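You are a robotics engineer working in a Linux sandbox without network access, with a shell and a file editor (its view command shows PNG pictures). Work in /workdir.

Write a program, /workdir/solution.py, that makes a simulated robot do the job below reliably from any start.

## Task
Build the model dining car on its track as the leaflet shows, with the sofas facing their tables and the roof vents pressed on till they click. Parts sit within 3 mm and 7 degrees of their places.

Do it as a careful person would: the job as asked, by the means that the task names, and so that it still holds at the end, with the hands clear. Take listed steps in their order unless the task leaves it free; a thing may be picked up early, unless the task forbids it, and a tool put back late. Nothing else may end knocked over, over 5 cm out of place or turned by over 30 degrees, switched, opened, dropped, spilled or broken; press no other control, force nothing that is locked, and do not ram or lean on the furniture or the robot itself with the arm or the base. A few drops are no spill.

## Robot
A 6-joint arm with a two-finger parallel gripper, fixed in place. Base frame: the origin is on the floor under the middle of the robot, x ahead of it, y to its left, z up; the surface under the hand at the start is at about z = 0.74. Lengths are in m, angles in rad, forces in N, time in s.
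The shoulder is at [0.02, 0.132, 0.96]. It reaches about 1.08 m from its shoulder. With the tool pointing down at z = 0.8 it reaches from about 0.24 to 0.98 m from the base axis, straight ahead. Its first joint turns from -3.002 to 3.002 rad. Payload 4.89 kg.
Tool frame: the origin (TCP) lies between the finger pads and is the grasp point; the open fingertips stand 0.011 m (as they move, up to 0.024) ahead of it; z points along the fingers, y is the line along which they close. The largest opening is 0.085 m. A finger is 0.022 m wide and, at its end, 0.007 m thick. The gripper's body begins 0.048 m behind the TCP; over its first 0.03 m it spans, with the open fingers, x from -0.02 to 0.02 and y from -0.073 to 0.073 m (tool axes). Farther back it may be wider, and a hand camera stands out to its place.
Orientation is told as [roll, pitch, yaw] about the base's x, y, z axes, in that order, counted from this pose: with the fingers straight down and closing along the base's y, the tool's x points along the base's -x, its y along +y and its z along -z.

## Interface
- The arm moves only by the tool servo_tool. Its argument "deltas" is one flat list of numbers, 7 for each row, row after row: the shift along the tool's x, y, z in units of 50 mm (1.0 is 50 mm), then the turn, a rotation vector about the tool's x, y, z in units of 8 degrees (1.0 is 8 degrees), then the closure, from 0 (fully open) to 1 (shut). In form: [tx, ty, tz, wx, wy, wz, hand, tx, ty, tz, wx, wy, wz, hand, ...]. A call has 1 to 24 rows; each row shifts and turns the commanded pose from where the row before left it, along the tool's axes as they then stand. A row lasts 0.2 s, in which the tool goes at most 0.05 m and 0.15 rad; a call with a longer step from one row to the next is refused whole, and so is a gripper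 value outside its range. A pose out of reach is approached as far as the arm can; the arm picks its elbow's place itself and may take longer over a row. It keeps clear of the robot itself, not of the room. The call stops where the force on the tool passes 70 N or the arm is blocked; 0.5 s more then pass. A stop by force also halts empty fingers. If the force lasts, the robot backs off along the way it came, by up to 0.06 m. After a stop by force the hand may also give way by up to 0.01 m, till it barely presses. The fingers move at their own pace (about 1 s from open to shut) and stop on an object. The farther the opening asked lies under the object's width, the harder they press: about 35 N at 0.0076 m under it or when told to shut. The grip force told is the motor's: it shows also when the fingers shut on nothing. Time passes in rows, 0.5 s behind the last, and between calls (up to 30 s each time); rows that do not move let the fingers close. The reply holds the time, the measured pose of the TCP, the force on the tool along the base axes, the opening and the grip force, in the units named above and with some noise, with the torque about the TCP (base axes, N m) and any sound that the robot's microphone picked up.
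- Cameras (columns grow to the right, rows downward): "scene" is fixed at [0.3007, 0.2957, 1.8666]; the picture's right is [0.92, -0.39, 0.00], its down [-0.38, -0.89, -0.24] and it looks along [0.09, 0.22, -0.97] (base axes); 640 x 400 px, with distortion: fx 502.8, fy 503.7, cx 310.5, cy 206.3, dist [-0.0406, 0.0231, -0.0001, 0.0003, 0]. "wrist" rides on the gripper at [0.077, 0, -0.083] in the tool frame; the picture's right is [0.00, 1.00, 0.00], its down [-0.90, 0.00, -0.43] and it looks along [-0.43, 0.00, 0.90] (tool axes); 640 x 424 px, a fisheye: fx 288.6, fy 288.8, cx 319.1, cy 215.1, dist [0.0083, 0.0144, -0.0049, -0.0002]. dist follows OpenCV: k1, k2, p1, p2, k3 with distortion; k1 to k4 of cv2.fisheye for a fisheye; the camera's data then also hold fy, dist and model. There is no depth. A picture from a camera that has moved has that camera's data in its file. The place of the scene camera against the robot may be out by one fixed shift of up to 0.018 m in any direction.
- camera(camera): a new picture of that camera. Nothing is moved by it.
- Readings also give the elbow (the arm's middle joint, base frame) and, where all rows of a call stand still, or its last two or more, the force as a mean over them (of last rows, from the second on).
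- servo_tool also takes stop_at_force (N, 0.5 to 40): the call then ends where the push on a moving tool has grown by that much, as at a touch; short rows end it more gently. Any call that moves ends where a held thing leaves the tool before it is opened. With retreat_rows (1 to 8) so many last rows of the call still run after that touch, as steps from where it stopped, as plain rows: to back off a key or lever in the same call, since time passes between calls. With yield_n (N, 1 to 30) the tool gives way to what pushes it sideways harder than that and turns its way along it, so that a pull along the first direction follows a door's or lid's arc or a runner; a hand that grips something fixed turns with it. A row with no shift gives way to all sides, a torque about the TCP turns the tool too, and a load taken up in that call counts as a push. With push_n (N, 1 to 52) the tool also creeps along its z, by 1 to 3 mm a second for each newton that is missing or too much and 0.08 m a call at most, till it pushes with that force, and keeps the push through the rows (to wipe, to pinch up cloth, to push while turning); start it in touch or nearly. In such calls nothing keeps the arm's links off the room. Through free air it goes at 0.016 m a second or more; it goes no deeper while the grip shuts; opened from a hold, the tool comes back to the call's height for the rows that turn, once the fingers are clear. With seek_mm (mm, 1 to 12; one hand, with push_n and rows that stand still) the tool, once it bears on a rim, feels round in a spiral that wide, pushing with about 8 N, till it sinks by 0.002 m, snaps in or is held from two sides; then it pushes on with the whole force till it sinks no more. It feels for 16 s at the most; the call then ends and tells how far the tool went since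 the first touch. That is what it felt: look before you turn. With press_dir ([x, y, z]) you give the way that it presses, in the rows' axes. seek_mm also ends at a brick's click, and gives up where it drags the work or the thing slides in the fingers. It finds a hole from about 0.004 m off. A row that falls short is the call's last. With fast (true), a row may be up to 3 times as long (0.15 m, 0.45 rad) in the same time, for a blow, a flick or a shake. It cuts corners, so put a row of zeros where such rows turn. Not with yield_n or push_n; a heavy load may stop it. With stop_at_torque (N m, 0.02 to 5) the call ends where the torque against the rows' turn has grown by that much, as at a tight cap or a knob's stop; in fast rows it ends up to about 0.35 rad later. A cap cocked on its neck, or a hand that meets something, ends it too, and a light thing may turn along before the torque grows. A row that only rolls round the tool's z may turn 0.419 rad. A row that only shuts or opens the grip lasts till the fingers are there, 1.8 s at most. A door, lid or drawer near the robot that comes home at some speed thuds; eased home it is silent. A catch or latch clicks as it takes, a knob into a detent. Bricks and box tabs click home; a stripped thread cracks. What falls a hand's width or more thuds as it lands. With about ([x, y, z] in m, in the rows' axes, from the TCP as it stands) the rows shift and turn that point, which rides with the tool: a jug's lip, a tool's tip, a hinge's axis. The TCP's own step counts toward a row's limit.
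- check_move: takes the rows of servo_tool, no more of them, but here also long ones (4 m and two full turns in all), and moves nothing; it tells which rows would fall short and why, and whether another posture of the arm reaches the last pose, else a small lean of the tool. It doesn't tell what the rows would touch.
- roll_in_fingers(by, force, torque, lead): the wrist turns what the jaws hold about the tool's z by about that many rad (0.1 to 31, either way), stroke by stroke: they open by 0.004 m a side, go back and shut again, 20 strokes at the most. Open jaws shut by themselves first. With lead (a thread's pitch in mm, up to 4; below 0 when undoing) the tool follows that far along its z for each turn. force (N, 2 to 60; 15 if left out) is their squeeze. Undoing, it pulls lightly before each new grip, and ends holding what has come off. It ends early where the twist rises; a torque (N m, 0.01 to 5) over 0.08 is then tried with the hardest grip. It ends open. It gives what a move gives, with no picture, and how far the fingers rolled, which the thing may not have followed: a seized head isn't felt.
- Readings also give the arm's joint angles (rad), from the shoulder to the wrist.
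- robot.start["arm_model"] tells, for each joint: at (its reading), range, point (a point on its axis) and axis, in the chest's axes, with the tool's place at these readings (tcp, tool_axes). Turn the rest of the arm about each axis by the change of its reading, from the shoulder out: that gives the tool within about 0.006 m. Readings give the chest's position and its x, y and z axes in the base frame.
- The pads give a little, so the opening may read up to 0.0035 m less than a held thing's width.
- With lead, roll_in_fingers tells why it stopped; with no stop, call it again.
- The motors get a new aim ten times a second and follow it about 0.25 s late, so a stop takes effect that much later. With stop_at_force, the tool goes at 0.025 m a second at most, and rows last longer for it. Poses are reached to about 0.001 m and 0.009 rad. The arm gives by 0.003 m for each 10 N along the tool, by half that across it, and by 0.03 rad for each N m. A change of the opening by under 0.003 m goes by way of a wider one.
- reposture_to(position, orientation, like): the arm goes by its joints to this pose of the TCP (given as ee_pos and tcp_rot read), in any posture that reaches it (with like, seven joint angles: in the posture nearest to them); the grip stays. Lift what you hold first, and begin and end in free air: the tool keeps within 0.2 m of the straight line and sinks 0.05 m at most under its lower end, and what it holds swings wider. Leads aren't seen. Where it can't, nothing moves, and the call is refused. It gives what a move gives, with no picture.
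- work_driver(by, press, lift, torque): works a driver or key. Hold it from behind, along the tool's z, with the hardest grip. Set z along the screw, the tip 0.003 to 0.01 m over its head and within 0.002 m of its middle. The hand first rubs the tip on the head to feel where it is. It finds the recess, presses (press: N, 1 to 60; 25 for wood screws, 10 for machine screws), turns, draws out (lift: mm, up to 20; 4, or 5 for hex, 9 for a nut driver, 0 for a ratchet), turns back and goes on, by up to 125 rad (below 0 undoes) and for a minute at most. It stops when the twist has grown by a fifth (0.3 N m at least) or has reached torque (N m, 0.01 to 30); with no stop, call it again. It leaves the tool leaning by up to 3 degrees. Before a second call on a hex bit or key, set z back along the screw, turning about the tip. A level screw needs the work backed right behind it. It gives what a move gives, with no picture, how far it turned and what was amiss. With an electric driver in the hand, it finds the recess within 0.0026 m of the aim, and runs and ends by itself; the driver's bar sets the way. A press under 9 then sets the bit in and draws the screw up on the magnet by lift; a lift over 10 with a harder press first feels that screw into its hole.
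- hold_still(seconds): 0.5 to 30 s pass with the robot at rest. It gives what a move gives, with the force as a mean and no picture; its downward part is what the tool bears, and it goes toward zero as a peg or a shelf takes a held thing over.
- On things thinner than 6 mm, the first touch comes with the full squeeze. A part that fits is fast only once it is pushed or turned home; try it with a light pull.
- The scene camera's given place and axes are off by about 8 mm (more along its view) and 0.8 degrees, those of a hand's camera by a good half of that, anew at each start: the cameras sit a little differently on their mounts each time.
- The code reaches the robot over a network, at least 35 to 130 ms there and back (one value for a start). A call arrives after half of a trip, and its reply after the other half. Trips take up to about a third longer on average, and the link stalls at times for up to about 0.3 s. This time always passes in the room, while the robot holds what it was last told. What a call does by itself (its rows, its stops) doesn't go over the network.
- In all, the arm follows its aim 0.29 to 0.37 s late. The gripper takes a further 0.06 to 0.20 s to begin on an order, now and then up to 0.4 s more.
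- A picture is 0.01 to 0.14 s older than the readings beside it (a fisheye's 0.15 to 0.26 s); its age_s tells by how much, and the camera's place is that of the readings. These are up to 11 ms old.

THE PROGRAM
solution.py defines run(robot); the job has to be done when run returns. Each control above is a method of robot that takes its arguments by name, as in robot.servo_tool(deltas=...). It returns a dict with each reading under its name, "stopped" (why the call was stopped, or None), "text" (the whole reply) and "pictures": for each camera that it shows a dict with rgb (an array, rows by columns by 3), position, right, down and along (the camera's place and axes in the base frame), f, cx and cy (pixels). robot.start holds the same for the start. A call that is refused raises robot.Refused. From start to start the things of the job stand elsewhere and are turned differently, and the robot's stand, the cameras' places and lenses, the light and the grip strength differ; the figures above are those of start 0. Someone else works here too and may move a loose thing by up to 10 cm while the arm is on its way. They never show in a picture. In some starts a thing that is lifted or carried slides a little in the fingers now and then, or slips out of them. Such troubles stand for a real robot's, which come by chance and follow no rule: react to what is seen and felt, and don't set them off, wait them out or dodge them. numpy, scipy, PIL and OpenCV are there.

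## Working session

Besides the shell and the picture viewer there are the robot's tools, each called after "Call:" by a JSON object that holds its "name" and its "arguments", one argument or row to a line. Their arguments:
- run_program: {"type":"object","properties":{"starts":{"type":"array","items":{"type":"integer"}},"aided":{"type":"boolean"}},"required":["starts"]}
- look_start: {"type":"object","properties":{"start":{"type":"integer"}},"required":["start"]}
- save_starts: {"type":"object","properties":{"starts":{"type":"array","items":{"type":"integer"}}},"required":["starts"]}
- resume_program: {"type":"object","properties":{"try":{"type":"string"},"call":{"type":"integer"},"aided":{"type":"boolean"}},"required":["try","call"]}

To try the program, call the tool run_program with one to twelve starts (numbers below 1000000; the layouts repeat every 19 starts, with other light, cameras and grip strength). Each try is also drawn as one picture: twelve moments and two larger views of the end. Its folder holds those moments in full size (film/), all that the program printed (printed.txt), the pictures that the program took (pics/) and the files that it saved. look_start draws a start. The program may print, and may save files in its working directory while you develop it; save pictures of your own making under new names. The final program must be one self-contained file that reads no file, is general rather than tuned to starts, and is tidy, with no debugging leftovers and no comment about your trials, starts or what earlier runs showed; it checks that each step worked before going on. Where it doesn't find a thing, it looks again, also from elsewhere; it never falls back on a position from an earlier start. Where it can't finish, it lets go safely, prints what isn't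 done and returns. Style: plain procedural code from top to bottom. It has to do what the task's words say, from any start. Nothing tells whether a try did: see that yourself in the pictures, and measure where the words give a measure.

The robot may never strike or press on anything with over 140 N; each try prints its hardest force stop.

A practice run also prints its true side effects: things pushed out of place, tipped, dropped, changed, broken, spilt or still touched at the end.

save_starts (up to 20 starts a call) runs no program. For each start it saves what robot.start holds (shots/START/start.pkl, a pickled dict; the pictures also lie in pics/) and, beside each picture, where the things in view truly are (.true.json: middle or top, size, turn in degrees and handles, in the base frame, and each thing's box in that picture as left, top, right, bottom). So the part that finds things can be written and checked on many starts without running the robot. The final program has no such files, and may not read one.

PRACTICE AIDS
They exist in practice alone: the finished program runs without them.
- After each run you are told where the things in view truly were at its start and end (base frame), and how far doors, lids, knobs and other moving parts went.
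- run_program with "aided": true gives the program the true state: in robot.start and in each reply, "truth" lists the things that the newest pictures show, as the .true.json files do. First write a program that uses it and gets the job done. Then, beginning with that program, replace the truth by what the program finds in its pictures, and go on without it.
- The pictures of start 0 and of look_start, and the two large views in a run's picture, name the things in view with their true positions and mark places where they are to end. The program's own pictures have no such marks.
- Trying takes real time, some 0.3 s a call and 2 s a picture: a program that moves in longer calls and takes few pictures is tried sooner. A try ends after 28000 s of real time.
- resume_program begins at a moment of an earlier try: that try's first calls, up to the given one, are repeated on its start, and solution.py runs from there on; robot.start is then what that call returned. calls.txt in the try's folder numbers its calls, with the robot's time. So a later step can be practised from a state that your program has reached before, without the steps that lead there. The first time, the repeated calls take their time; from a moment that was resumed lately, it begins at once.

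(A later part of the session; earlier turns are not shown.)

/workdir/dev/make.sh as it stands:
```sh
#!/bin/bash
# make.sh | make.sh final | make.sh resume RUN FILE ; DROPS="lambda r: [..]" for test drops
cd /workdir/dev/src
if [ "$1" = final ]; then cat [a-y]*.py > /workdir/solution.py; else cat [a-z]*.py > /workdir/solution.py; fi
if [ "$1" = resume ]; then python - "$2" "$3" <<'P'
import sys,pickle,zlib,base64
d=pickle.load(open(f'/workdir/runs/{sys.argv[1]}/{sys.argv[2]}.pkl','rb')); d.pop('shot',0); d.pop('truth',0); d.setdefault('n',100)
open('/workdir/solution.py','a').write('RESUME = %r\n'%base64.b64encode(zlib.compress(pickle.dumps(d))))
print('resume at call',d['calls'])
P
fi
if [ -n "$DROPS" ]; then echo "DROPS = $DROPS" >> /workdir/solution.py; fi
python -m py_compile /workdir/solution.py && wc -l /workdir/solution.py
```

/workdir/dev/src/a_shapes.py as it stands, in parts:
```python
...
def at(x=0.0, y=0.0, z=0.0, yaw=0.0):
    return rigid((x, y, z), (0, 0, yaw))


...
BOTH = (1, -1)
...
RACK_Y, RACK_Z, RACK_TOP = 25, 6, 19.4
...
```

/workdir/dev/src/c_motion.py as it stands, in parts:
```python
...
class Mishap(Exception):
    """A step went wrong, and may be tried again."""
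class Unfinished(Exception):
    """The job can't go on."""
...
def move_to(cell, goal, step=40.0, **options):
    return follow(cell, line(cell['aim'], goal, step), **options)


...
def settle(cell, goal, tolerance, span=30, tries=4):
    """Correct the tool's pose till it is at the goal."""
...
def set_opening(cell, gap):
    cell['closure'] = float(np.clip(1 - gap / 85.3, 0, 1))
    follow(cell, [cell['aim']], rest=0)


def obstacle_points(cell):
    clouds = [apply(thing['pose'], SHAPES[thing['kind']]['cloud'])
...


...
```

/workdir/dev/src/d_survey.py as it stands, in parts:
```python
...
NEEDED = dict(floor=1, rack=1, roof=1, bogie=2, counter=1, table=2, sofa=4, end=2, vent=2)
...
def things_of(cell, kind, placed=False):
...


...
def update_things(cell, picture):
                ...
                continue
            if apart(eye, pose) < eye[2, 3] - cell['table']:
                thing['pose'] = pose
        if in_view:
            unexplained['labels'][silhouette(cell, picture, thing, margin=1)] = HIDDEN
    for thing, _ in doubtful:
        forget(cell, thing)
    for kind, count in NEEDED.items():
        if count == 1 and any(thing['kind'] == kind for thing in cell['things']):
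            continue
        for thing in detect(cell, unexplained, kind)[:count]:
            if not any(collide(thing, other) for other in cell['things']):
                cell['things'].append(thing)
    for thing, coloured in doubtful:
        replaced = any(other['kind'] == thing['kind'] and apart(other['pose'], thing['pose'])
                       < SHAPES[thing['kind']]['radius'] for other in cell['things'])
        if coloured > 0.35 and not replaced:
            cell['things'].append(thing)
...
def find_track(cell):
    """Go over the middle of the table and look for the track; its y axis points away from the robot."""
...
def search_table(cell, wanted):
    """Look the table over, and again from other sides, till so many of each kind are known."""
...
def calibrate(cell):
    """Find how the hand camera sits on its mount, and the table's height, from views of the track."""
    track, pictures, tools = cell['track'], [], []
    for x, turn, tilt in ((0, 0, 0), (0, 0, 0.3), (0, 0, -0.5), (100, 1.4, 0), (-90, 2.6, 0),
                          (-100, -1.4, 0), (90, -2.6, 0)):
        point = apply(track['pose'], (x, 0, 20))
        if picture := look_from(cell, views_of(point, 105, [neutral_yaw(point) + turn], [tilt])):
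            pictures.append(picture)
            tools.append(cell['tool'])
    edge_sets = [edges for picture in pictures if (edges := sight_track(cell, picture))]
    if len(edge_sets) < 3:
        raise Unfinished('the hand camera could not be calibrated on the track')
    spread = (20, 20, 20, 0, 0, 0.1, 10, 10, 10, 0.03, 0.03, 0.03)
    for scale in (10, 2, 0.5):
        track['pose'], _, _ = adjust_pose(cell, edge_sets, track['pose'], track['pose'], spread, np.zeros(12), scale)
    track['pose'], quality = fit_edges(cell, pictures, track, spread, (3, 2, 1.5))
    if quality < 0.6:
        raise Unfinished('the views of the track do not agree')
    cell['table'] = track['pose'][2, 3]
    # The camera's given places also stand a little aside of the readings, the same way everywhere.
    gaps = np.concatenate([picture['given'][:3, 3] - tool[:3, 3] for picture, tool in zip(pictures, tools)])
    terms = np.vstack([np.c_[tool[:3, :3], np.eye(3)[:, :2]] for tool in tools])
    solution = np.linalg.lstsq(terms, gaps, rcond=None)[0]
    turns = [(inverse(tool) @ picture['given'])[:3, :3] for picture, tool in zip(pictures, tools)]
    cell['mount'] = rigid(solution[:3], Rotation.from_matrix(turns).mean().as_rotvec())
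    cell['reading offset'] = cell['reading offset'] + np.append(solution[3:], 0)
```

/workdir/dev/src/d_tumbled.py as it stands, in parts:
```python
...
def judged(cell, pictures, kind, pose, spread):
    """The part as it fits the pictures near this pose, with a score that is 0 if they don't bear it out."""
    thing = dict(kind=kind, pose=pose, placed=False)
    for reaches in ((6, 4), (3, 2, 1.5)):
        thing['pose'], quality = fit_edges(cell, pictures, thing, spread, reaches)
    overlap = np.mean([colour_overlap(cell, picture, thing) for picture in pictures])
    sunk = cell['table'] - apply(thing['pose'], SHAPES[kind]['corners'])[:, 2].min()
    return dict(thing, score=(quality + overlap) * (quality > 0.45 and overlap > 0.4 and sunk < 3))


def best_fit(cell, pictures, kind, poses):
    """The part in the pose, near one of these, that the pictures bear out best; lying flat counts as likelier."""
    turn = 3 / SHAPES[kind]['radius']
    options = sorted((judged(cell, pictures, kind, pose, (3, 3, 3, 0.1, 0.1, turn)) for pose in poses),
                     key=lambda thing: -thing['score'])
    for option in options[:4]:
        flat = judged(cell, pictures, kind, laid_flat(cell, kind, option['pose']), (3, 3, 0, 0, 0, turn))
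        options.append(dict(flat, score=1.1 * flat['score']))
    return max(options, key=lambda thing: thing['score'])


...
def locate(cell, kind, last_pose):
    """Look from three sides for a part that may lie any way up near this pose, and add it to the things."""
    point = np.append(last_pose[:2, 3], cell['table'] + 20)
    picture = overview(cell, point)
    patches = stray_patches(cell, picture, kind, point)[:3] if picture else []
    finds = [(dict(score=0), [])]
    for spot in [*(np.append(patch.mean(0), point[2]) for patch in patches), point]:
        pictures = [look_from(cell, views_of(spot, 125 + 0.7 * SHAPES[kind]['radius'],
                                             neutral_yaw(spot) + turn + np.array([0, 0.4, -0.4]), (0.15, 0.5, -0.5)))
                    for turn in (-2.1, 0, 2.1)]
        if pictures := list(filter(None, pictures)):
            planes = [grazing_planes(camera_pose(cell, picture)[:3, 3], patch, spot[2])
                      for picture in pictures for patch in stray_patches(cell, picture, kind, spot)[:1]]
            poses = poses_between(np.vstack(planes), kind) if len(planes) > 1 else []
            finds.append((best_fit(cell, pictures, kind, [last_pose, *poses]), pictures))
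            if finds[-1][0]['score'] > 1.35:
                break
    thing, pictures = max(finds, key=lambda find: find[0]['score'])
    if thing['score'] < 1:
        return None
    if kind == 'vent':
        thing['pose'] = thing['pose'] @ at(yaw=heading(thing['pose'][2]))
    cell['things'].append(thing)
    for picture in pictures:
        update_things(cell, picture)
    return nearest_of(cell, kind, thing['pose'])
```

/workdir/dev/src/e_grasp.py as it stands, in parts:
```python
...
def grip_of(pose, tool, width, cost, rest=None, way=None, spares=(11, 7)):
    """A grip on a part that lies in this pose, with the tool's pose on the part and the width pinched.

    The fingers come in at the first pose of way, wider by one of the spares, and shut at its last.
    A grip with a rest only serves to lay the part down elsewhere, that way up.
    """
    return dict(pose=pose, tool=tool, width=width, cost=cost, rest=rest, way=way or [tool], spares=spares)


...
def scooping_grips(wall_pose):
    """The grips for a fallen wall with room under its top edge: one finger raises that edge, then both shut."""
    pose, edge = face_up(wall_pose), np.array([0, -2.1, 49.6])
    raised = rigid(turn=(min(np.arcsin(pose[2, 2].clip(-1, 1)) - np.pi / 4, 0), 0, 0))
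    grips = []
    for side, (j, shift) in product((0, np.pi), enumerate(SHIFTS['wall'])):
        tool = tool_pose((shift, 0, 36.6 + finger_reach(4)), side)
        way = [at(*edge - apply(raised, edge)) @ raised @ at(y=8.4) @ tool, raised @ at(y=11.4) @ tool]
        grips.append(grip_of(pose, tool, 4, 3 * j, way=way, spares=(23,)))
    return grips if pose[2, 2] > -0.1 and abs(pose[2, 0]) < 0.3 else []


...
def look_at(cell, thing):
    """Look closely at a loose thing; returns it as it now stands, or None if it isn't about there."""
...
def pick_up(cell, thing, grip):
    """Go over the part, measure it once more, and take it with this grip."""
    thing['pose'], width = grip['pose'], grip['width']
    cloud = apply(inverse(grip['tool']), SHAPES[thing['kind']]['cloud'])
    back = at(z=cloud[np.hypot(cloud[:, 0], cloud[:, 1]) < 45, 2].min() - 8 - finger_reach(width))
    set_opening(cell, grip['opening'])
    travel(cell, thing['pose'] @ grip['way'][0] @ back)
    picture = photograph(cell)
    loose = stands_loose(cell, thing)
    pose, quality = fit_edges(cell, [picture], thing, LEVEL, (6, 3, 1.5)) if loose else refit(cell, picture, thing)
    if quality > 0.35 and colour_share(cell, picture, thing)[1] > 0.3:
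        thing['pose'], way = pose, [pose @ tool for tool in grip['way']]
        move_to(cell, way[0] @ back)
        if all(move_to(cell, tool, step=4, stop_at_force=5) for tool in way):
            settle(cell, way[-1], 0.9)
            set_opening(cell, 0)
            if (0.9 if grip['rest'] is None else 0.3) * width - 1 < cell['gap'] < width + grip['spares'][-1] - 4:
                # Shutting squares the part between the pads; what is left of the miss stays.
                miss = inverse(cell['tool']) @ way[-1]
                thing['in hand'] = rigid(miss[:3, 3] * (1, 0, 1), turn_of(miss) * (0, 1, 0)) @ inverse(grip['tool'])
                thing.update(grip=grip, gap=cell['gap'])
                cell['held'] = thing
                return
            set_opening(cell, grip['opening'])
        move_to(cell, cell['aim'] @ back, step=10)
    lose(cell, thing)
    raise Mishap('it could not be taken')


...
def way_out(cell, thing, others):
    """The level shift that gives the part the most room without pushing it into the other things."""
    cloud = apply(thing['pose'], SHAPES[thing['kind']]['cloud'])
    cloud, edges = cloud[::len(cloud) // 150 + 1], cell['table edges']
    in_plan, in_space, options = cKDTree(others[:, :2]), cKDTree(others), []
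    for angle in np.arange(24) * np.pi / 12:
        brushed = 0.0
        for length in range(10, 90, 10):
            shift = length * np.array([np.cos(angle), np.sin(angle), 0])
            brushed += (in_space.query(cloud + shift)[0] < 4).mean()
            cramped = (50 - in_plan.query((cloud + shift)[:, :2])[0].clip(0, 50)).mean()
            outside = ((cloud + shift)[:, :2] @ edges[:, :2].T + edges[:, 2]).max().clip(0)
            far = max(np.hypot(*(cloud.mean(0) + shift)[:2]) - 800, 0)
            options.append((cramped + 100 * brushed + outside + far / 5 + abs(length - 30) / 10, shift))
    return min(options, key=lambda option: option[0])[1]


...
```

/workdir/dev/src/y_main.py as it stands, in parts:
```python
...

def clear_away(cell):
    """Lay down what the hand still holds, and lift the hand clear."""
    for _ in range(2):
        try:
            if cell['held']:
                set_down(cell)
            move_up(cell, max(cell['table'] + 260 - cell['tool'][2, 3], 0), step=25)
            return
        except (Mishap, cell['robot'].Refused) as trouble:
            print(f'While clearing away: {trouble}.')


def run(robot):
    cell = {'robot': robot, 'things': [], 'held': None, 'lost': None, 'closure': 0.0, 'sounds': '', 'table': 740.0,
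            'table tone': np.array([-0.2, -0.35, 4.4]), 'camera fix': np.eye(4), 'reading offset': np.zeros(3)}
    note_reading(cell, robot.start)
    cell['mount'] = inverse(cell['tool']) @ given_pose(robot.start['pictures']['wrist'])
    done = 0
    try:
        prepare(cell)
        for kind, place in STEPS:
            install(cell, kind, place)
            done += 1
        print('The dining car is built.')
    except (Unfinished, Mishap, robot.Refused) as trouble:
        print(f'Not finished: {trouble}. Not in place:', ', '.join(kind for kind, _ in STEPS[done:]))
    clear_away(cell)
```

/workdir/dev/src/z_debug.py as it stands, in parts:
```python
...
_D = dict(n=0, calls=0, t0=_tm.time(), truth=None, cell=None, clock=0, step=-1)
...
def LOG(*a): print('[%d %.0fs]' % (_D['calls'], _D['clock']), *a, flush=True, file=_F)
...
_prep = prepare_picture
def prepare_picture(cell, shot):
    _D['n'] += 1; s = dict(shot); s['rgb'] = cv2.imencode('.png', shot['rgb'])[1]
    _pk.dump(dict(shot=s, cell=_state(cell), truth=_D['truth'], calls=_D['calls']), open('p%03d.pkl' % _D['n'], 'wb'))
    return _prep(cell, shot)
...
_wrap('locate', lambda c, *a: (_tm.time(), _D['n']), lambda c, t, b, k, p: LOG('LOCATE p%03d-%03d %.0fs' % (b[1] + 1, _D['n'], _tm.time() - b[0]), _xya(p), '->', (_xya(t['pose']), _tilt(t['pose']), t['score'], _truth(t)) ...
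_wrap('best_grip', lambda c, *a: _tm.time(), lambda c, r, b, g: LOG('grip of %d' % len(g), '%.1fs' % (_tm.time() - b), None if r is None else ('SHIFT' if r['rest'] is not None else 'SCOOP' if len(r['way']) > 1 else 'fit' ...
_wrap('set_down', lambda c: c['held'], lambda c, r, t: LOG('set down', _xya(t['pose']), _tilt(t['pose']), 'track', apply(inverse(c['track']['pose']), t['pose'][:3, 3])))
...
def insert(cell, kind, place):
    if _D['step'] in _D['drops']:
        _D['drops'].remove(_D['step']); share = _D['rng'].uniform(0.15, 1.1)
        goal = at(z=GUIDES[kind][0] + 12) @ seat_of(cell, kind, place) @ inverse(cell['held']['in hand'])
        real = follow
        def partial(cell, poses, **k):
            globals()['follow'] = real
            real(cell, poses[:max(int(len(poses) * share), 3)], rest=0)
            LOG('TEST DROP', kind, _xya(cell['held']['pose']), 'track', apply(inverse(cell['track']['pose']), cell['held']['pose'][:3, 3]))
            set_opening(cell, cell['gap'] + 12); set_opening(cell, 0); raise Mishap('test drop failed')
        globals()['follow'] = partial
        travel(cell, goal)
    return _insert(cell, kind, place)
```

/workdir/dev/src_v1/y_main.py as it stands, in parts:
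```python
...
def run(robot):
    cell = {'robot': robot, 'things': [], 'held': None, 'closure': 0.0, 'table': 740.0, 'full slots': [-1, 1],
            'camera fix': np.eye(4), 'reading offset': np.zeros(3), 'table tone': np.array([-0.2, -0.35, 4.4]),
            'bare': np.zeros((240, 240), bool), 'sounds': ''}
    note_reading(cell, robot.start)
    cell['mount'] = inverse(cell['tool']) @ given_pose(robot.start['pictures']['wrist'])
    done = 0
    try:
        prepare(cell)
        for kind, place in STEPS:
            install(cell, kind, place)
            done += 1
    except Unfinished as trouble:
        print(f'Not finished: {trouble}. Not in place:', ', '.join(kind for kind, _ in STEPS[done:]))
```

View /tmp/a.png

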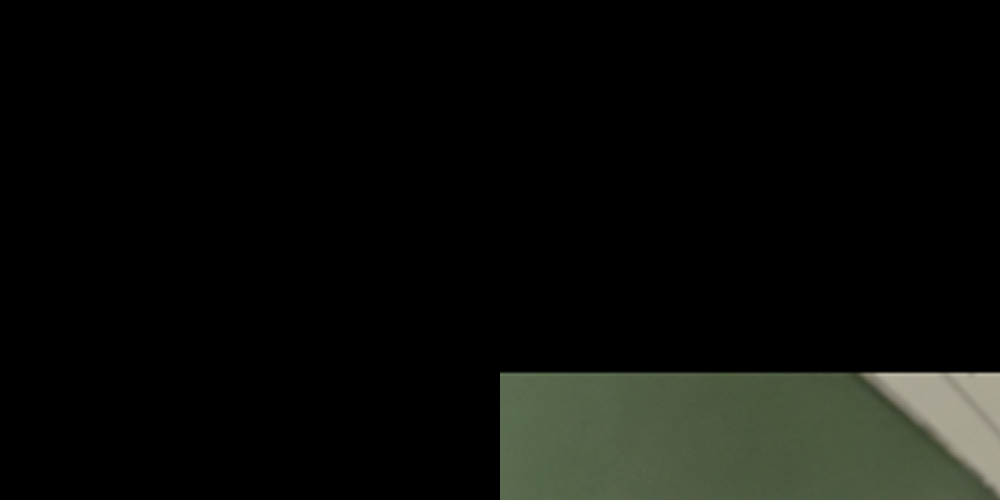

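```bash
cd /workdir/dev; python - <<'E'
p='src/e_grasp.py'; s=open(p).read()
s=s.replace("@ raised @ at(y=8.4) @ tool, raised @ at(y=11.4) @ tool]","@ raised @ at(y=8.4) @ tool, raised @ tool]")
s=s.replace('''    The fingers come in at the first pose of way, wider by one of the spares, and shut at its last.
''','''    The fingers come in at the first pose of way, wider by one of the spares, and go along it as they shut.
''')
s=s.replace('''one finger raises that edge, then both shut."""''','''the fingers raise that edge as they shut."""''')
s=s.replace('''        if all(move_to(cell, tool, step=4, stop_at_force=5) for tool in way):
            settle(cell, way[-1], 0.9)
            set_opening(cell, 0)
''','''        if move_to(cell, way[0], step=4, stop_at_force=5):
            settle(cell, way[0], 0.9)
            cell['closure'] = 1.0
            for tool in way[1:]:
                move_to(cell, tool, step=12)
            set_opening(cell, 0)
''')
s=s.replace('''    in_plan, in_space, options = cKDTree(others[:, :2]), cKDTree(others), []
''','''    others = others[others[:, 2] > cloud[:, 2].min() + 2]
    in_plan, in_space, options = cKDTree(others[:, :2]), cKDTree(others), []
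''')
open(p,'w').write(s)
p='src/d_tumbled.py'; s=open(p).read()
s=s.replace('''    return dict(thing, score=(quality + overlap) * (quality > 0.45 and overlap > 0.4 and sunk < 3))
''','''    thing['pose'] = at(z=max(sunk, 0)) @ thing['pose']
    return dict(thing, score=(quality + overlap) * (quality > 0.45 and overlap > 0.4 and sunk < 4))
''')
s=s.replace("score=1.1 * flat['score']","score=1.13 * flat['score']").replace("['score'] > 1.35:","['score'] > 1.32:")
open(p,'w').write(s)
p='src/d_survey.py'; s=open(p).read()
s=s.replace('''        if count == 1 and any(thing['kind'] == kind for thing in cell['things']):
''','''        if len(things_of(cell, kind, True)) == count or count == 1 and things_of(cell, kind):
''')
open(p,'w').write(s)
p='src/y_main.py'; s=open(p).read()
a=s.index('def prepare'); b=s.index('def clear_away')
s=s[:a]+'''def survey(cell):
    """Find the track, calibrate the camera on it, and find the parts."""
    cell['track'] = find_track(cell)
    calibrate(cell)
    cell['things'] = [cell['track']]
    search_table(cell, NEEDED)
    cell['table edges'] = ConvexHull(obstacle_points(cell)[1:, :2]).equations
    if not things_of(cell, 'rack'):
        raise Mishap('the rack with the walls was not found')
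    stand = things_of(cell, 'rack')[0]
    stand = look_at(cell, stand) or stand
    cell['things'] += [dict(stand, kind='wall', pose=stand['pose'] @ at(0, RACK_Y * side, RACK_Z)) for side in BOTH]
    stand.update(kind='empty_rack', placed=True)


def prepare(cell):
    for _ in range(3):
        try:
            return survey(cell)
        except (Mishap, cell['robot'].Refused) as trouble:
            print(f'While looking round: {trouble}.')
    raise Unfinished('the table could not be surveyed')


'''+s[b:]
s=s.replace("except (Unfinished, Mishap, robot.Refused) as trouble:","except Unfinished as trouble:")
open(p,'w').write(s)
p='src/d_survey.py'; s=open(p).read()
s=s.replace("raise Unfinished('the hand camera could not","raise Mishap('the hand camera could not").replace("raise Unfinished('the views of the track","raise Mishap('the views of the track")
open(p,'w').write(s)
p='src/z_debug.py'; s=open(p).read()
s=s.replace("lambda c, r, b, g: LOG('grip of %d'","lambda c, r, b, g: g and not (c['held'] and c['held']['kind'] == 'wall') and LOG('grip of %d'")
s=s.replace("share = _D['rng'].uniform(0.15, 1.1)","share = _D['rng'].uniform(0.15, 0.8)")
open(p,'w').write(s)
E
DROPS="lambda r: [int(r.choice([12,13])), int(r.choice([0,1,2,3,4,6,7,10,11,14,14,15,16]))]" ./make.sh
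```

```text
1687 /workdir/solution.py
```

Call:
{"name": "run_program", "arguments": {
  "starts": [19,20,29,32,33,35,36,21,37,22,28,24],
  "aided": true
}}

```text
start 19: the program ran to its end; ended at 1389 s after 522 calls; force stops 0; side effects: none; picture: runs/024_start19/film.png
truly, at the start (base frame, m): bogie middle [0.188, 0.695, 0.755], turned 7.0 degrees; bogie middle [0.856, 0.302, 0.755], turned -71.0 degrees; carriage floor middle [0.405, 0.365, 0.781], turned 146.0 degrees; model sofa middle [0.309, 0.634, 0.754], turned -124.0 degrees; model sofa middle [0.286, 0.58, 0.754], turned 147.0 degrees; model sofa middle [0.622, 0.254, 0.754], turned -11.0 degrees; model sofa middle [0.657, 0.317, 0.754], turned 159.0 degrees; model table middle [0.378, 0.847, 0.75], turned -158.0 degrees; model table middle [0.251, 0.534, 0.75], turned 142.0 degrees; model counter middle [0.065, 0.66, 0.759], turned 31.0 degrees; carriage end middle [0.598, 0.154, 0.765], turned 78.0 degrees; carriage end middle [0.7, 0.21, 0.765], turned 175.0 degrees; window wall middle [0.304, 0.757, 0.771], turned -45.0 degrees; window wall middle [0.339, 0.792, 0.771], turned -45.0 degrees; carriage roof middle [0.559, 0.544, 0.748], turned -44.0 degrees; roof vent middle [0.673, 0.536, 0.747], turned -158.0 degrees
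truly, at the end (base frame, m): carriage floor middle [0.47, 0.47, 0.824], turned 135.0 degrees; model sofa middle [0.4, 0.539, 0.807], turned 135.0 degrees; model sofa middle [0.437, 0.503, 0.807], turned -45.0 degrees; model sofa middle [0.539, 0.4, 0.807], turned -45.0 degrees; model sofa middle [0.503, 0.437, 0.807], turned 135.0 degrees; model table middle [0.521, 0.419, 0.803], turned -45.0 degrees; model table middle [0.419, 0.521, 0.803], turned -45.0 degrees; model counter middle [0.469, 0.47, 0.812], turned 135.0 degrees; carriage end middle [0.372, 0.568, 0.818], turned 136.0 degrees; carriage end middle [0.569, 0.372, 0.818], turned -45.0 degrees; window wall middle [0.487, 0.487, 0.818], turned -45.0 degrees; window wall middle [0.411, 0.575, 0.781], turned -45.0 degrees; carriage roof middle [0.559, 0.544, 0.748], turned -44.0 degrees; roof vent middle [0.673, 0.536, 0.747], turned -158.0 degrees; roof vent middle [0.83, 0.239, 0.747], turned -137.0 degrees; leaflet middle [0.659, 0.759, 0.873], turned -39.0 degrees
The bogie: it slipped out of the fingers.
The table: there is no way to get at it.
The table: it could not be taken.
The wall: it slipped out of the fingers.
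Not finished: no wall was found. Not in place: wall, roof, vent, vent

start 20: the program ran to its end; ended at 3210 s after 1029 calls; force stops 0; side effects: none; picture: runs/024_start20/film.png
truly, at the start (base frame, m): bogie middle [0.503, 0.559, 0.755], turned 48.0 degrees; bogie middle [0.481, -0.216, 0.755], turned 72.0 degrees; carriage floor middle [0.466, 0.073, 0.781], turned -85.0 degrees; model sofa middle [0.508, 0.472, 0.754], turned -134.0 degrees; model sofa middle [0.577, 0.459, 0.754], turned 107.0 degrees; model sofa middle [0.691, -0.256, 0.754], turned 168.0 degrees; model sofa middle [0.551, -0.28, 0.754], turned -44.0 degrees; model table middle [0.523, 0.281, 0.75], turned -135.0 degrees; model table middle [0.453, 0.358, 0.75], turned 13.0 degrees; model counter middle [0.548, 0.408, 0.759], turned 175.0 degrees; carriage end middle [0.613, -0.408, 0.765], turned -69.0 degrees; carriage end middle [0.584, -0.2, 0.765], turned -60.0 degrees; window wall middle [0.727, 0.423, 0.771], turned -95.0 degrees; window wall middle [0.777, 0.418, 0.771], turned -95.0 degrees; carriage roof middle [0.754, 0.05, 0.748], turned -95.0 degrees; roof vent middle [0.613, -0.264, 0.747], turned -11.0 degrees
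truly, at the end (base frame, m): bogie middle [0.614, 0.213, 0.776], turned -90.0 degrees; bogie middle [0.615, -0.011, 0.776], turned -90.0 degrees; carriage floor middle [0.614, 0.101, 0.824], turned -90.0 degrees; model sofa middle [0.614, 0.199, 0.807], turned 90.0 degrees; model sofa middle [0.613, 0.147, 0.807], turned -90.0 degrees; model sofa middle [0.613, 0.055, 0.807], turned 90.0 degrees; model sofa middle [0.613, 0.003, 0.807], turned -90.0 degrees; model table middle [0.613, 0.173, 0.803], turned 90.0 degrees; model table middle [0.613, 0.029, 0.803], turned 90.0 degrees; model counter middle [0.613, 0.101, 0.812], turned -90.0 degrees; carriage end middle [0.614, -0.034, 0.818], turned 90.0 degrees; carriage end middle [0.614, 0.241, 0.818], turned 89.0 degrees; window wall middle [0.724, 0.425, 0.771], turned 84.0 degrees; window wall middle [0.692, 0.426, 0.753], turned 84.0 degrees; carriage roof middle [0.754, 0.05, 0.748], turned -95.0 degrees; roof vent middle [0.613, -0.264, 0.747], turned -11.0 degrees
The bogie: it slipped out of the fingers.
The table: it slipped out of the fingers.
The end: it slipped out of the fingers.
The end: it slipped out of the fingers.
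The wall: it would not go in.
The wall: it slipped out of the fingers.
The wall: it would not go in.
The wall: the arm did not get to where it had to go.
Not finished: no wall was found. Not in place: wall, wall, roof, vent, vent

start 29: the program ran to its end; ended at 2284 s after 762 calls; force stops 0; side effects: none; picture: runs/024_start29/film.png
truly, at the start (base frame, m): bogie middle [0.152, 0.445, 0.755], turned -53.0 degrees; bogie middle [0.539, 0.109, 0.755], turned -107.0 degrees; carriage floor middle [0.346, 0.302, 0.781], turned -50.0 degrees; model sofa middle [0.12, 0.644, 0.754], turned 82.0 degrees; model sofa middle [0.057, 0.492, 0.754], turned 4.0 degrees; model sofa middle [0.668, 0.01, 0.754], turned 133.0 degrees; model sofa middle [0.735, 0.238, 0.754], turned -65.0 degrees; model table middle [0.16, 0.585, 0.75], turned 77.0 degrees; model table middle [0.298, 0.238, 0.75], turned 51.0 degrees; model counter middle [0.061, 0.576, 0.759], turned 130.0 degrees; carriage end middle [0.655, 0.078, 0.765], turned 168.0 degrees; carriage end middle [0.678, 0.304, 0.765], turned 78.0 degrees; window wall middle [0.212, 0.722, 0.771], turned -41.0 degrees; window wall middle [0.245, 0.759, 0.771], turned -41.0 degrees; carriage roof middle [0.441, 0.513, 0.748], turned -46.0 degrees; roof vent middle [0.573, 0.375, 0.747], turned -151.0 degrees
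truly, at the end (base frame, m): carriage floor middle [0.399, 0.4, 0.824], turned -45.0 degrees; model sofa middle [0.329, 0.468, 0.807], turned 135.0 degrees; model sofa middle [0.366, 0.432, 0.807], turned -45.0 degrees; model sofa middle [0.469, 0.331, 0.807], turned -45.0 degrees; model sofa middle [0.432, 0.367, 0.807], turned 134.0 degrees; model table middle [0.45, 0.349, 0.803], turned 135.0 degrees; model table middle [0.348, 0.45, 0.803], turned 135.0 degrees; model counter middle [0.399, 0.4, 0.812], turned -45.0 degrees; carriage end middle [0.498, 0.301, 0.818], turned -44.0 degrees; carriage end middle [0.3, 0.498, 0.818], turned 136.0 degrees; window wall middle [0.415, 0.416, 0.818], turned -45.0 degrees; window wall middle [0.303, 0.591, 0.742], turned -40.0 degrees; carriage roof middle [0.445, 0.54, 0.748], turned -44.0 degrees; roof vent middle [0.573, 0.375, 0.747], turned -151.0 degrees; roof vent middle [0.446, 0.108, 0.747], turned 100.0 degrees; slotted rack middle [0.23, 0.743, 0.75], turned -40.0 degrees
The bogie: it slipped out of the fingers.
The wall: it slipped out of the fingers.
Not finished: the wall could not be put in its place. Not in place: wall, roof, vent, vent

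start 32: the program ran to its end; ended at 1227 s after 514 calls; force stops 0; side effects: none; picture: runs/024_start32/film.png
truly, at the start (base frame, m): bogie middle [0.263, 0.636, 0.755], turned 112.0 degrees; bogie middle [0.785, 0.241, 0.755], turned 92.0 degrees; carriage floor middle [0.412, 0.435, 0.781], turned -45.0 degrees; model sofa middle [0.311, 0.43, 0.754], turned 11.0 degrees; model sofa middle [0.136, 0.728, 0.754], turned 80.0 degrees; model sofa middle [0.575, 0.213, 0.754], turned 112.0 degrees; model sofa middle [0.4, 0.35, 0.754], turned 35.0 degrees; model table middle [0.304, 0.709, 0.75], turned 108.0 degrees; model table middle [0.208, 0.548, 0.75], turned -154.0 degrees; model counter middle [0.168, 0.62, 0.759], turned 156.0 degrees; carriage end middle [0.826, 0.381, 0.765], turned -82.0 degrees; carriage end middle [0.702, 0.359, 0.765], turned -19.0 degrees; window wall middle [0.322, 0.799, 0.771], turned -47.0 degrees; window wall middle [0.359, 0.833, 0.771], turned -47.0 degrees; carriage roof middle [0.593, 0.577, 0.748], turned -42.0 degrees; roof vent middle [0.685, 0.232, 0.747], turned 31.0 degrees
truly, at the end (base frame, m): carriage floor middle [0.506, 0.506, 0.824], turned -45.0 degrees; carriage end middle [0.605, 0.407, 0.818], turned -46.0 degrees; carriage end middle [0.408, 0.604, 0.818], turned 134.0 degrees; window wall middle [0.49, 0.489, 0.818], turned 135.0 degrees; carriage roof middle [0.507, 0.505, 0.85], turned -46.0 degrees; roof vent middle [0.603, 0.408, 0.866], turned 166.0 degrees; roof vent middle [0.409, 0.603, 0.866], turned 14.0 degrees; track plinth middle [0.506, 0.506, 0.756], turned -45.0 degrees; leaflet middle [0.634, 0.769, 0.873], turned -46.0 degrees
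The bogie: it slipped out of the fingers.
The wall: it slipped out of the fingers.
The dining car is built.

start 33: the program ran to its end; ended at 2209 s after 759 calls; force stops 0; side effects: none; picture: runs/024_start33/film.png
truly, at the start (base frame, m): bogie middle [0.165, 0.542, 0.755], turned -5.0 degrees; bogie middle [0.64, 0.163, 0.755], turned -31.0 degrees; carriage floor middle [0.368, 0.359, 0.781], turned -46.0 degrees; model sofa middle [0.244, 0.578, 0.754], turned -70.0 degrees; model sofa middle [0.065, 0.59, 0.754], turned -92.0 degrees; model sofa middle [0.794, 0.228, 0.754], turned -125.0 degrees; model sofa middle [0.372, 0.222, 0.754], turned 50.0 degrees; model table middle [0.171, 0.702, 0.75], turned -34.0 degrees; model table middle [0.386, 0.625, 0.75], turned 176.0 degrees; model counter middle [0.45, 0.765, 0.759], turned 85.0 degrees; carriage end middle [0.613, 0.297, 0.765], turned 153.0 degrees; carriage end middle [0.585, 0.048, 0.765], turned -5.0 degrees; window wall middle [0.24, 0.743, 0.771], turned -45.0 degrees; window wall middle [0.275, 0.778, 0.771], turned -45.0 degrees; carriage roof middle [0.555, 0.484, 0.748], turned -45.0 degrees; roof vent middle [0.557, 0.171, 0.747], turned -171.0 degrees
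truly, at the end (base frame, m): carriage floor middle [0.434, 0.435, 0.824], turned -45.0 degrees; model sofa middle [0.4, 0.467, 0.807], turned -45.0 degrees; model sofa middle [0.503, 0.366, 0.807], turned -45.0 degrees; model sofa middle [0.465, 0.402, 0.807], turned 135.0 degrees; model sofa middle [0.364, 0.504, 0.807], turned 135.0 degrees; model table middle [0.485, 0.383, 0.803], turned -45.0 degrees; model table middle [0.382, 0.486, 0.803], turned 135.0 degrees; model counter middle [0.434, 0.434, 0.812], turned 135.0 degrees; carriage end middle [0.334, 0.533, 0.818], turned 135.0 degrees; carriage end middle [0.532, 0.337, 0.818], turned -45.0 degrees; window wall middle [0.45, 0.452, 0.818], turned -45.0 degrees; window wall middle [0.352, 0.665, 0.762], turned -136.0 degrees; carriage roof middle [0.578, 0.497, 0.748], turned -49.0 degrees; roof vent middle [0.557, 0.171, 0.747], turned -171.0 degrees; roof vent middle [0.722, 0.172, 0.747], turned -118.0 degrees; slotted rack middle [0.256, 0.763, 0.75], turned -46.0 degrees
The bogie: it slipped out of the fingers.
The wall: it slipped out of the fingers.
The wall: it could not be taken.
Not finished: the wall could not be put in its place. Not in place: wall, roof, vent, vent

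start 35: the program ran to its end; ended at 1422 s after 578 calls; force stops 0; side effects: none; picture: runs/024_start35/film.png
truly, at the start (base frame, m): bogie middle [0.504, 0.443, 0.755], turned -97.0 degrees; bogie middle [0.444, -0.228, 0.755], turned -114.0 degrees; carriage floor middle [0.459, 0.08, 0.781], turned -85.0 degrees; model sofa middle [0.506, 0.347, 0.754], turned 115.0 degrees; model sofa middle [0.39, 0.27, 0.754], turned -40.0 degrees; model sofa middle [0.572, -0.309, 0.754], turned -51.0 degrees; model sofa middle [0.428, -0.134, 0.754], turned 70.0 degrees; model table middle [0.447, 0.355, 0.75], turned -164.0 degrees; model table middle [0.38, 0.075, 0.75], turned -127.0 degrees; model counter middle [0.437, 0.537, 0.759], turned -1.0 degrees; carriage end middle [0.483, -0.322, 0.765], turned 25.0 degrees; carriage end middle [0.635, -0.222, 0.765], turned -174.0 degrees; window wall middle [0.659, 0.395, 0.771], turned -86.0 degrees; window wall middle [0.709, 0.398, 0.771], turned -86.0 degrees; carriage roof middle [0.659, 0.057, 0.748], turned -91.0 degrees; roof vent middle [0.697, -0.139, 0.747], turned 70.0 degrees
truly, at the end (base frame, m): bogie middle [0.564, 0.213, 0.776], turned 90.0 degrees; bogie middle [0.565, -0.011, 0.776], turned 90.0 degrees; carriage floor middle [0.564, 0.101, 0.824], turned -90.0 degrees; model sofa middle [0.506, 0.347, 0.754], turned 115.0 degrees; model sofa middle [0.39, 0.27, 0.754], turned -40.0 degrees; model sofa middle [0.572, -0.309, 0.754], turned -51.0 degrees; model sofa middle [0.428, -0.134, 0.754], turned 70.0 degrees; model table middle [0.447, 0.355, 0.75], turned -164.0 degrees; model table middle [0.386, 0.081, 0.75], turned -120.0 degrees; carriage end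 middle [0.483, -0.322, 0.765], turned 25.0 degrees; carriage end middle [0.635, -0.222, 0.765], turned -174.0 degrees; window wall middle [0.659, 0.395, 0.771], turned -86.0 degrees; window wall middle [0.709, 0.398, 0.771], turned -86.0 degrees; carriage roof middle [0.659, 0.057, 0.748], turned -91.0 degrees; roof vent middle [0.697, -0.139, 0.747], turned 70.0 degrees; roof vent middle [0.608, -0.15, 0.747], turned 153.0 degrees
The bogie: it slipped out of the fingers.
Not finished: the table could not be put in its place. Not in place: table, table, sofa, sofa, sofa, sofa, end, end, wall, wall, roof, vent, vent

start 36: the program ran to its end; ended at 2386 s after 876 calls; force stops 0; side effects: none; picture: runs/024_start36/film.png
truly, at the start (base frame, m): bogie middle [0.569, 0.527, 0.755], turned 59.0 degrees; bogie middle [0.685, -0.299, 0.755], turned -135.0 degrees; carriage floor middle [0.532, 0.128, 0.781], turned -88.0 degrees; model sofa middle [0.536, 0.655, 0.754], turned 12.0 degrees; model sofa middle [0.576, 0.433, 0.754], turned 126.0 degrees; model sofa middle [0.499, -0.069, 0.754], turned 15.0 degrees; model sofa middle [0.69, -0.086, 0.754], turned -99.0 degrees; model table middle [0.536, 0.367, 0.75], turned -175.0 degrees; model table middle [0.48, 0.54, 0.75], turned -42.0 degrees; model counter middle [0.476, 0.328, 0.759], turned -125.0 degrees; carriage end middle [0.778, -0.14, 0.765], turned -99.0 degrees; carriage end middle [0.508, -0.298, 0.765], turned -21.0 degrees; window wall middle [0.693, 0.523, 0.771], turned -98.0 degrees; window wall middle [0.742, 0.516, 0.771], turned -98.0 degrees; carriage roof middle [0.8, 0.166, 0.748], turned -97.0 degrees; roof vent middle [0.796, -0.022, 0.747], turned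 49.0 degrees
truly, at the end (base frame, m): bogie middle [0.665, 0.262, 0.776], turned -92.0 degrees; bogie middle [0.665, 0.038, 0.776], turned -90.0 degrees; carriage floor middle [0.554, 0.153, 0.769], turned -92.0 degrees; model sofa middle [0.562, 0.055, 0.765], turned -94.0 degrees; model sofa middle [0.567, 0.199, 0.765], turned -94.0 degrees; model sofa middle [0.561, 0.106, 0.765], turned 90.0 degrees; model sofa middle [0.569, 0.251, 0.765], turned 87.0 degrees; model table middle [0.523, 0.223, 0.754], turned 87.0 degrees; model table middle [0.546, 0.082, 0.756], turned 88.0 degrees; model counter middle [0.544, 0.153, 0.758], turned 88.0 degrees; carriage end middle [0.565, 0.293, 0.769], turned 88.0 degrees; carriage end middle [0.555, 0.014, 0.769], turned -92.0 degrees; window wall middle [0.559, 0.153, 0.745], turned 88.0 degrees; window wall middle [0.743, 0.517, 0.771], turned -98.0 degrees; carriage roof middle [0.8, 0.166, 0.748], turned -97.0 degrees; roof vent middle [0.796, -0.022, 0.747], turned 49.0 degrees
The bogie: it slipped out of the fingers.
The wall: it slipped out of the fingers.
The wall: it did not come to bear on the ends.
The wall: it did not come to bear on the ends.
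The wall: it did not come to bear on the ends.
The wall: it did not come to bear on the ends.
The wall: it did not come to bear on the ends.
The wall: it did not come to bear on the ends.
The wall: it did not come to bear on the ends.
The wall: it did not come to bear on the ends.
The wall: it did not come to bear on the ends.
The wall: it did not come to bear on the ends.
The wall: it did not come to bear on the ends.
The wall: it did not come to bear on the ends.
Not finished: the wall could not be put in its place. Not in place: wall, roof, vent, vent

start 21: the program ran to its end; ended at 1495 s after 686 calls; force stops 0; side effects: none; picture: runs/024_start21/film.png
truly, at the start (base frame, m): bogie middle [0.165, 0.49, 0.755], turned -39.0 degrees; bogie middle [0.614, 0.292, 0.755], turned 72.0 degrees; carriage floor middle [0.324, 0.359, 0.781], turned -45.0 degrees; model sofa middle [0.269, 0.597, 0.754], turned -166.0 degrees; model sofa middle [0.124, 0.817, 0.754], turned -69.0 degrees; model sofa middle [0.672, -0.03, 0.754], turned -12.0 degrees; model sofa middle [0.602, 0.145, 0.754], turned 23.0 degrees; model table middle [0.484, 0.705, 0.75], turned -96.0 degrees; model table middle [0.074, 0.574, 0.75], turned -9.0 degrees; model counter middle [0.181, 0.566, 0.759], turned -176.0 degrees; carriage end middle [0.672, 0.225, 0.765], turned 52.0 degrees; carriage end middle [0.49, 0.163, 0.765], turned 73.0 degrees; window wall middle [0.277, 0.721, 0.771], turned -43.0 degrees; window wall middle [0.311, 0.758, 0.771], turned -43.0 degrees; carriage roof middle [0.525, 0.527, 0.748], turned -33.0 degrees; roof vent middle [0.643, 0.377, 0.747], turned 78.0 degrees
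truly, at the end (base frame, m): carriage floor middle [0.436, 0.435, 0.824], turned -45.0 degrees; carriage end middle [0.534, 0.336, 0.818], turned -45.0 degrees; carriage end middle [0.337, 0.534, 0.818], turned 134.0 degrees; window wall middle [0.418, 0.418, 0.818], turned -45.0 degrees; carriage roof middle [0.436, 0.434, 0.85], turned -45.0 degrees; roof vent middle [0.339, 0.533, 0.866], turned -27.0 degrees; roof vent middle [0.533, 0.337, 0.866], turned -144.0 degrees; track plinth middle [0.435, 0.435, 0.756], turned -45.0 degrees; leaflet middle [0.761, 0.576, 0.873], turned -50.0 degrees
The bogie: it slipped out of the fingers.
The table: it could not be taken.
The wall: it slipped out of the fingers.
The wall: it could not be taken.
The wall: it could not be taken.
The wall: it could not be taken.
The dining car is built.

start 37: the program ran to its end; ended at 1464 s after 522 calls; force stops 0; side effects: none; picture: runs/024_start37/film.png
truly, at the start (base frame, m): bogie middle [0.215, 0.69, 0.755], turned 68.0 degrees; bogie middle [0.542, 0.301, 0.755], turned 79.0 degrees; carriage floor middle [0.356, 0.452, 0.781], turned 133.0 degrees; model sofa middle [0.139, 0.967, 0.754], turned -47.0 degrees; model sofa middle [0.077, 0.768, 0.754], turned 71.0 degrees; model sofa middle [0.488, 0.197, 0.754], turned 93.0 degrees; model sofa middle [0.396, 0.294, 0.754], turned -128.0 degrees; model table middle [0.125, 0.817, 0.75], turned -96.0 degrees; model table middle [0.145, 0.652, 0.75], turned 150.0 degrees; model counter middle [0.121, 0.574, 0.759], turned -141.0 degrees; carriage end middle [0.624, 0.442, 0.765], turned -180.0 degrees; carriage end middle [0.68, 0.127, 0.765], turned -146.0 degrees; window wall middle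 [0.26, 0.829, 0.771], turned -44.0 degrees; window wall middle [0.295, 0.865, 0.771], turned -44.0 degrees; carriage roof middle [0.567, 0.622, 0.748], turned -46.0 degrees; roof vent middle [0.709, 0.416, 0.747], turned -105.0 degrees
truly, at the end (base frame, m): bogie middle [0.479, 0.462, 0.776], turned 135.0 degrees; carriage floor middle [0.399, 0.542, 0.824], turned 135.0 degrees; model sofa middle [0.469, 0.474, 0.807], turned -45.0 degrees; model sofa middle [0.329, 0.611, 0.807], turned 136.0 degrees; model sofa middle [0.432, 0.51, 0.807], turned 135.0 degrees; model sofa middle [0.366, 0.575, 0.807], turned -45.0 degrees; model table middle [0.451, 0.492, 0.803], turned -45.0 degrees; model table middle [0.348, 0.593, 0.803], turned -45.0 degrees; model counter middle [0.4, 0.542, 0.812], turned -45.0 degrees; carriage end middle [0.3, 0.64, 0.818], turned 135.0 degrees; carriage end middle [0.499, 0.444, 0.818], turned -45.0 degrees; window wall middle [0.383, 0.526, 0.818], turned 135.0 degrees; window wall middle [0.403, 0.617, 0.809], turned -167.0 degrees; carriage roof middle [0.567, 0.622, 0.748], turned -46.0 degrees; roof vent middle [0.709, 0.416, 0.747], turned -105.0 degrees; roof vent middle [0.567, 0.376, 0.747], turned -38.0 degrees
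The bogie: it slipped out of the fingers.
The floor: it slipped out of the fingers.
The sofa: it slipped out of the fingers.
The wall: it slipped out of the fingers.
Not finished: no wall was found. Not in place: wall, roof, vent, vent

start 22: the program ran to its end; ended at 2169 s after 806 calls; force stops 0; side effects: none; picture: runs/024_start22/film.png
truly, at the start (base frame, m): bogie middle [0.602, 0.471, 0.755], turned 18.0 degrees; bogie middle [0.523, -0.096, 0.755], turned -34.0 degrees; carriage floor middle [0.555, 0.14, 0.781], turned -96.0 degrees; model sofa middle [0.493, 0.484, 0.754], turned -31.0 degrees; model sofa middle [0.657, 0.629, 0.754], turned -92.0 degrees; model sofa middle [0.537, -0.304, 0.754], turned 85.0 degrees; model sofa middle [0.495, -0.229, 0.754], turned -104.0 degrees; model table middle [0.704, 0.412, 0.75], turned -143.0 degrees; model table middle [0.505, 0.615, 0.75], turned 87.0 degrees; model counter middle [0.575, 0.623, 0.759], turned -84.0 degrees; carriage end middle [0.554, -0.199, 0.765], turned -16.0 degrees; carriage end middle [0.712, -0.142, 0.765], turned 7.0 degrees; window wall middle [0.788, 0.433, 0.771], turned -90.0 degrees; window wall middle [0.838, 0.433, 0.771], turned -90.0 degrees; carriage roof middle [0.759, 0.091, 0.748], turned -89.0 degrees; roof vent middle [0.667, -0.242, 0.747], turned 128.0 degrees
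truly, at the end (base frame, m): bogie middle [0.665, 0.038, 0.776], turned 90.0 degrees; carriage floor middle [0.665, 0.149, 0.824], turned 90.0 degrees; model sofa middle [0.665, 0.196, 0.807], turned -90.0 degrees; model sofa middle [0.665, 0.247, 0.807], turned 90.0 degrees; model sofa middle [0.665, 0.051, 0.807], turned -90.0 degrees; model sofa middle [0.665, 0.103, 0.807], turned 90.0 degrees; model table middle [0.665, 0.221, 0.803], turned 90.0 degrees; model table middle [0.665, 0.078, 0.803], turned 90.0 degrees; model counter middle [0.665, 0.149, 0.812], turned -90.0 degrees; carriage end middle [0.665, 0.009, 0.818], turned -89.0 degrees; carriage end middle [0.665, 0.289, 0.818], turned 90.0 degrees; window wall middle [0.641, 0.149, 0.818], turned 90.0 degrees; window wall middle [0.769, 0.302, 0.758], turned 124.0 degrees; carriage roof middle [0.758, 0.091, 0.748], turned -88.0 degrees; roof vent middle [0.667, -0.242, 0.747], turned 128.0 degrees; roof vent middle [0.793, -0.125, 0.747], turned -77.0 degrees
The bogie: it slipped out of the fingers.
The counter: it could not be taken.
The wall: it slipped out of the fingers.
The wall: it could not be taken.
The wall: it could not be taken.
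The wall: it could not be taken.
The wall: it could not be taken.
The wall: it could not be taken.
The wall: it could not be taken.
The wall: it could not be taken.
The wall: it could not be taken.
The wall: it could not be taken.
The wall: it could not be taken.
The wall: it could not be taken.
The wall: it could not be taken.
The wall: it could not be taken.
Not finished: the wall could not be put in its place. Not in place: wall, roof, vent, vent

start 28: the program ran to its end; ended at 1833 s after 697 calls; force stops 0; side effects: none; picture: runs/024_start28/film.png
truly, at the start (base frame, m): bogie middle [0.131, 0.547, 0.755], turned -155.0 degrees; bogie middle [0.628, 0.101, 0.755], turned 68.0 degrees; carriage floor middle [0.326, 0.291, 0.781], turned -43.0 degrees; model sofa middle [0.172, 0.485, 0.754], turned 77.0 degrees; model sofa middle [0.094, 0.747, 0.754], turned 50.0 degrees; model sofa middle [0.747, 0.28, 0.754], turned -4.0 degrees; model sofa middle [0.369, 0.363, 0.754], turned -88.0 degrees; model table middle [0.022, 0.63, 0.75], turned -80.0 degrees; model table middle [0.299, 0.446, 0.75], turned 102.0 degrees; model counter middle [0.356, 0.839, 0.759], turned 58.0 degrees; carriage end middle [0.841, 0.404, 0.765], turned -138.0 degrees; carriage end middle [0.717, 0.218, 0.765], turned -167.0 degrees; window wall middle [0.265, 0.727, 0.771], turned -43.0 degrees; window wall middle [0.299, 0.764, 0.771], turned -43.0 degrees; carriage roof middle [0.558, 0.466, 0.748], turned -43.0 degrees; roof vent middle [0.502, 0.113, 0.747], turned 104.0 degrees
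truly, at the end (base frame, m): bogie middle [0.356, 0.514, 0.776], turned 135.0 degrees; bogie middle [0.514, 0.356, 0.776], turned 136.0 degrees; carriage floor middle [0.359, 0.353, 0.769], turned -46.0 degrees; model sofa middle [0.289, 0.407, 0.752], turned 109.0 degrees; model sofa middle [0.432, 0.287, 0.765], turned -50.0 degrees; model sofa middle [0.395, 0.322, 0.765], turned 137.0 degrees; model sofa middle [0.329, 0.388, 0.765], turned -49.0 degrees; model table middle [0.421, 0.312, 0.765], turned -46.0 degrees; model table middle [0.294, 0.366, 0.755], turned -60.0 degrees; model counter middle [0.351, 0.345, 0.759], turned 134.0 degrees; carriage end middle [0.458, 0.255, 0.769], turned -45.0 degrees; carriage end middle [0.266, 0.457, 0.769], turned 134.0 degrees; window wall middle [0.359, 0.354, 0.745], turned 134.0 degrees; window wall middle [0.262, 0.726, 0.771], turned 137.0 degrees; carriage roof middle [0.558, 0.466, 0.748], turned -43.0 degrees; roof vent middle [0.502, 0.113, 0.747], turned 104.0 degrees
The bogie: it slipped out of the fingers.
The table: it is not where it was.
The wall: it slipped out of the fingers.
The wall: it did not come to bear on the ends.
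The wall: it slipped out of the fingers.
Not finished: no wall was found. Not in place: wall, roof, vent, vent

start 24: the program ran to its end; ended at 1894 s after 721 calls; force stops 0; side effects: none; picture: runs/024_start24/film.png
truly, at the start (base frame, m): bogie middle [0.203, 0.705, 0.755], turned 166.0 degrees; bogie middle [0.664, 0.283, 0.755], turned 64.0 degrees; carriage floor middle [0.311, 0.449, 0.781], turned 148.0 degrees; model sofa middle [0.065, 0.73, 0.754], turned 52.0 degrees; model sofa middle [0.008, 0.707, 0.754], turned -94.0 degrees; model sofa middle [0.589, 0.359, 0.754], turned -92.0 degrees; model sofa middle [0.772, 0.19, 0.754], turned -174.0 degrees; model table middle [0.398, 0.87, 0.75], turned -32.0 degrees; model table middle [0.121, 0.749, 0.75], turned 53.0 degrees; model counter middle [0.168, 0.646, 0.759], turned 52.0 degrees; carriage end middle [0.695, 0.385, 0.765], turned -76.0 degrees; carriage end middle [0.527, 0.209, 0.765], turned 84.0 degrees; window wall middle [0.234, 0.834, 0.771], turned -49.0 degrees; window wall middle [0.272, 0.867, 0.771], turned -49.0 degrees; carriage roof middle [0.518, 0.585, 0.748], turned -44.0 degrees; roof vent middle [0.589, 0.621, 0.747], turned -35.0 degrees
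truly, at the end (base frame, m): bogie middle [0.32, 0.621, 0.776], turned 135.0 degrees; carriage floor middle [0.399, 0.542, 0.824], turned 135.0 degrees; model sofa middle [0.33, 0.611, 0.807], turned 135.0 degrees; model sofa middle [0.432, 0.509, 0.807], turned 135.0 degrees; model sofa middle [0.367, 0.574, 0.807], turned -45.0 degrees; model sofa middle [0.468, 0.472, 0.807], turned -45.0 degrees; model table middle [0.45, 0.491, 0.803], turned -45.0 degrees; model table middle [0.348, 0.592, 0.803], turned -45.0 degrees; model counter middle [0.399, 0.542, 0.812], turned 135.0 degrees; carriage end middle [0.3, 0.64, 0.818], turned 134.0 degrees; carriage end middle [0.498, 0.443, 0.818], turned -45.0 degrees; window wall middle [0.382, 0.526, 0.818], turned 135.0 degrees; window wall middle [0.376, 0.731, 0.754], turned -169.0 degrees; carriage roof middle [0.518, 0.583, 0.748], turned -44.0 degrees; roof vent middle [0.589, 0.621, 0.747], turned -35.0 degrees; roof vent middle [0.578, 0.415, 0.747], turned -1.0 degrees
The bogie: it slipped out of the fingers.
The table: it slipped out of the fingers.
The wall: it slipped out of the fingers.
The wall: it could not be taken.
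The wall: it could not be taken.
The wall: it could not be taken.
The wall: it could not be taken.
Not finished: the wall could not be put in its place. Not in place: wall, roof, vent, vent
```

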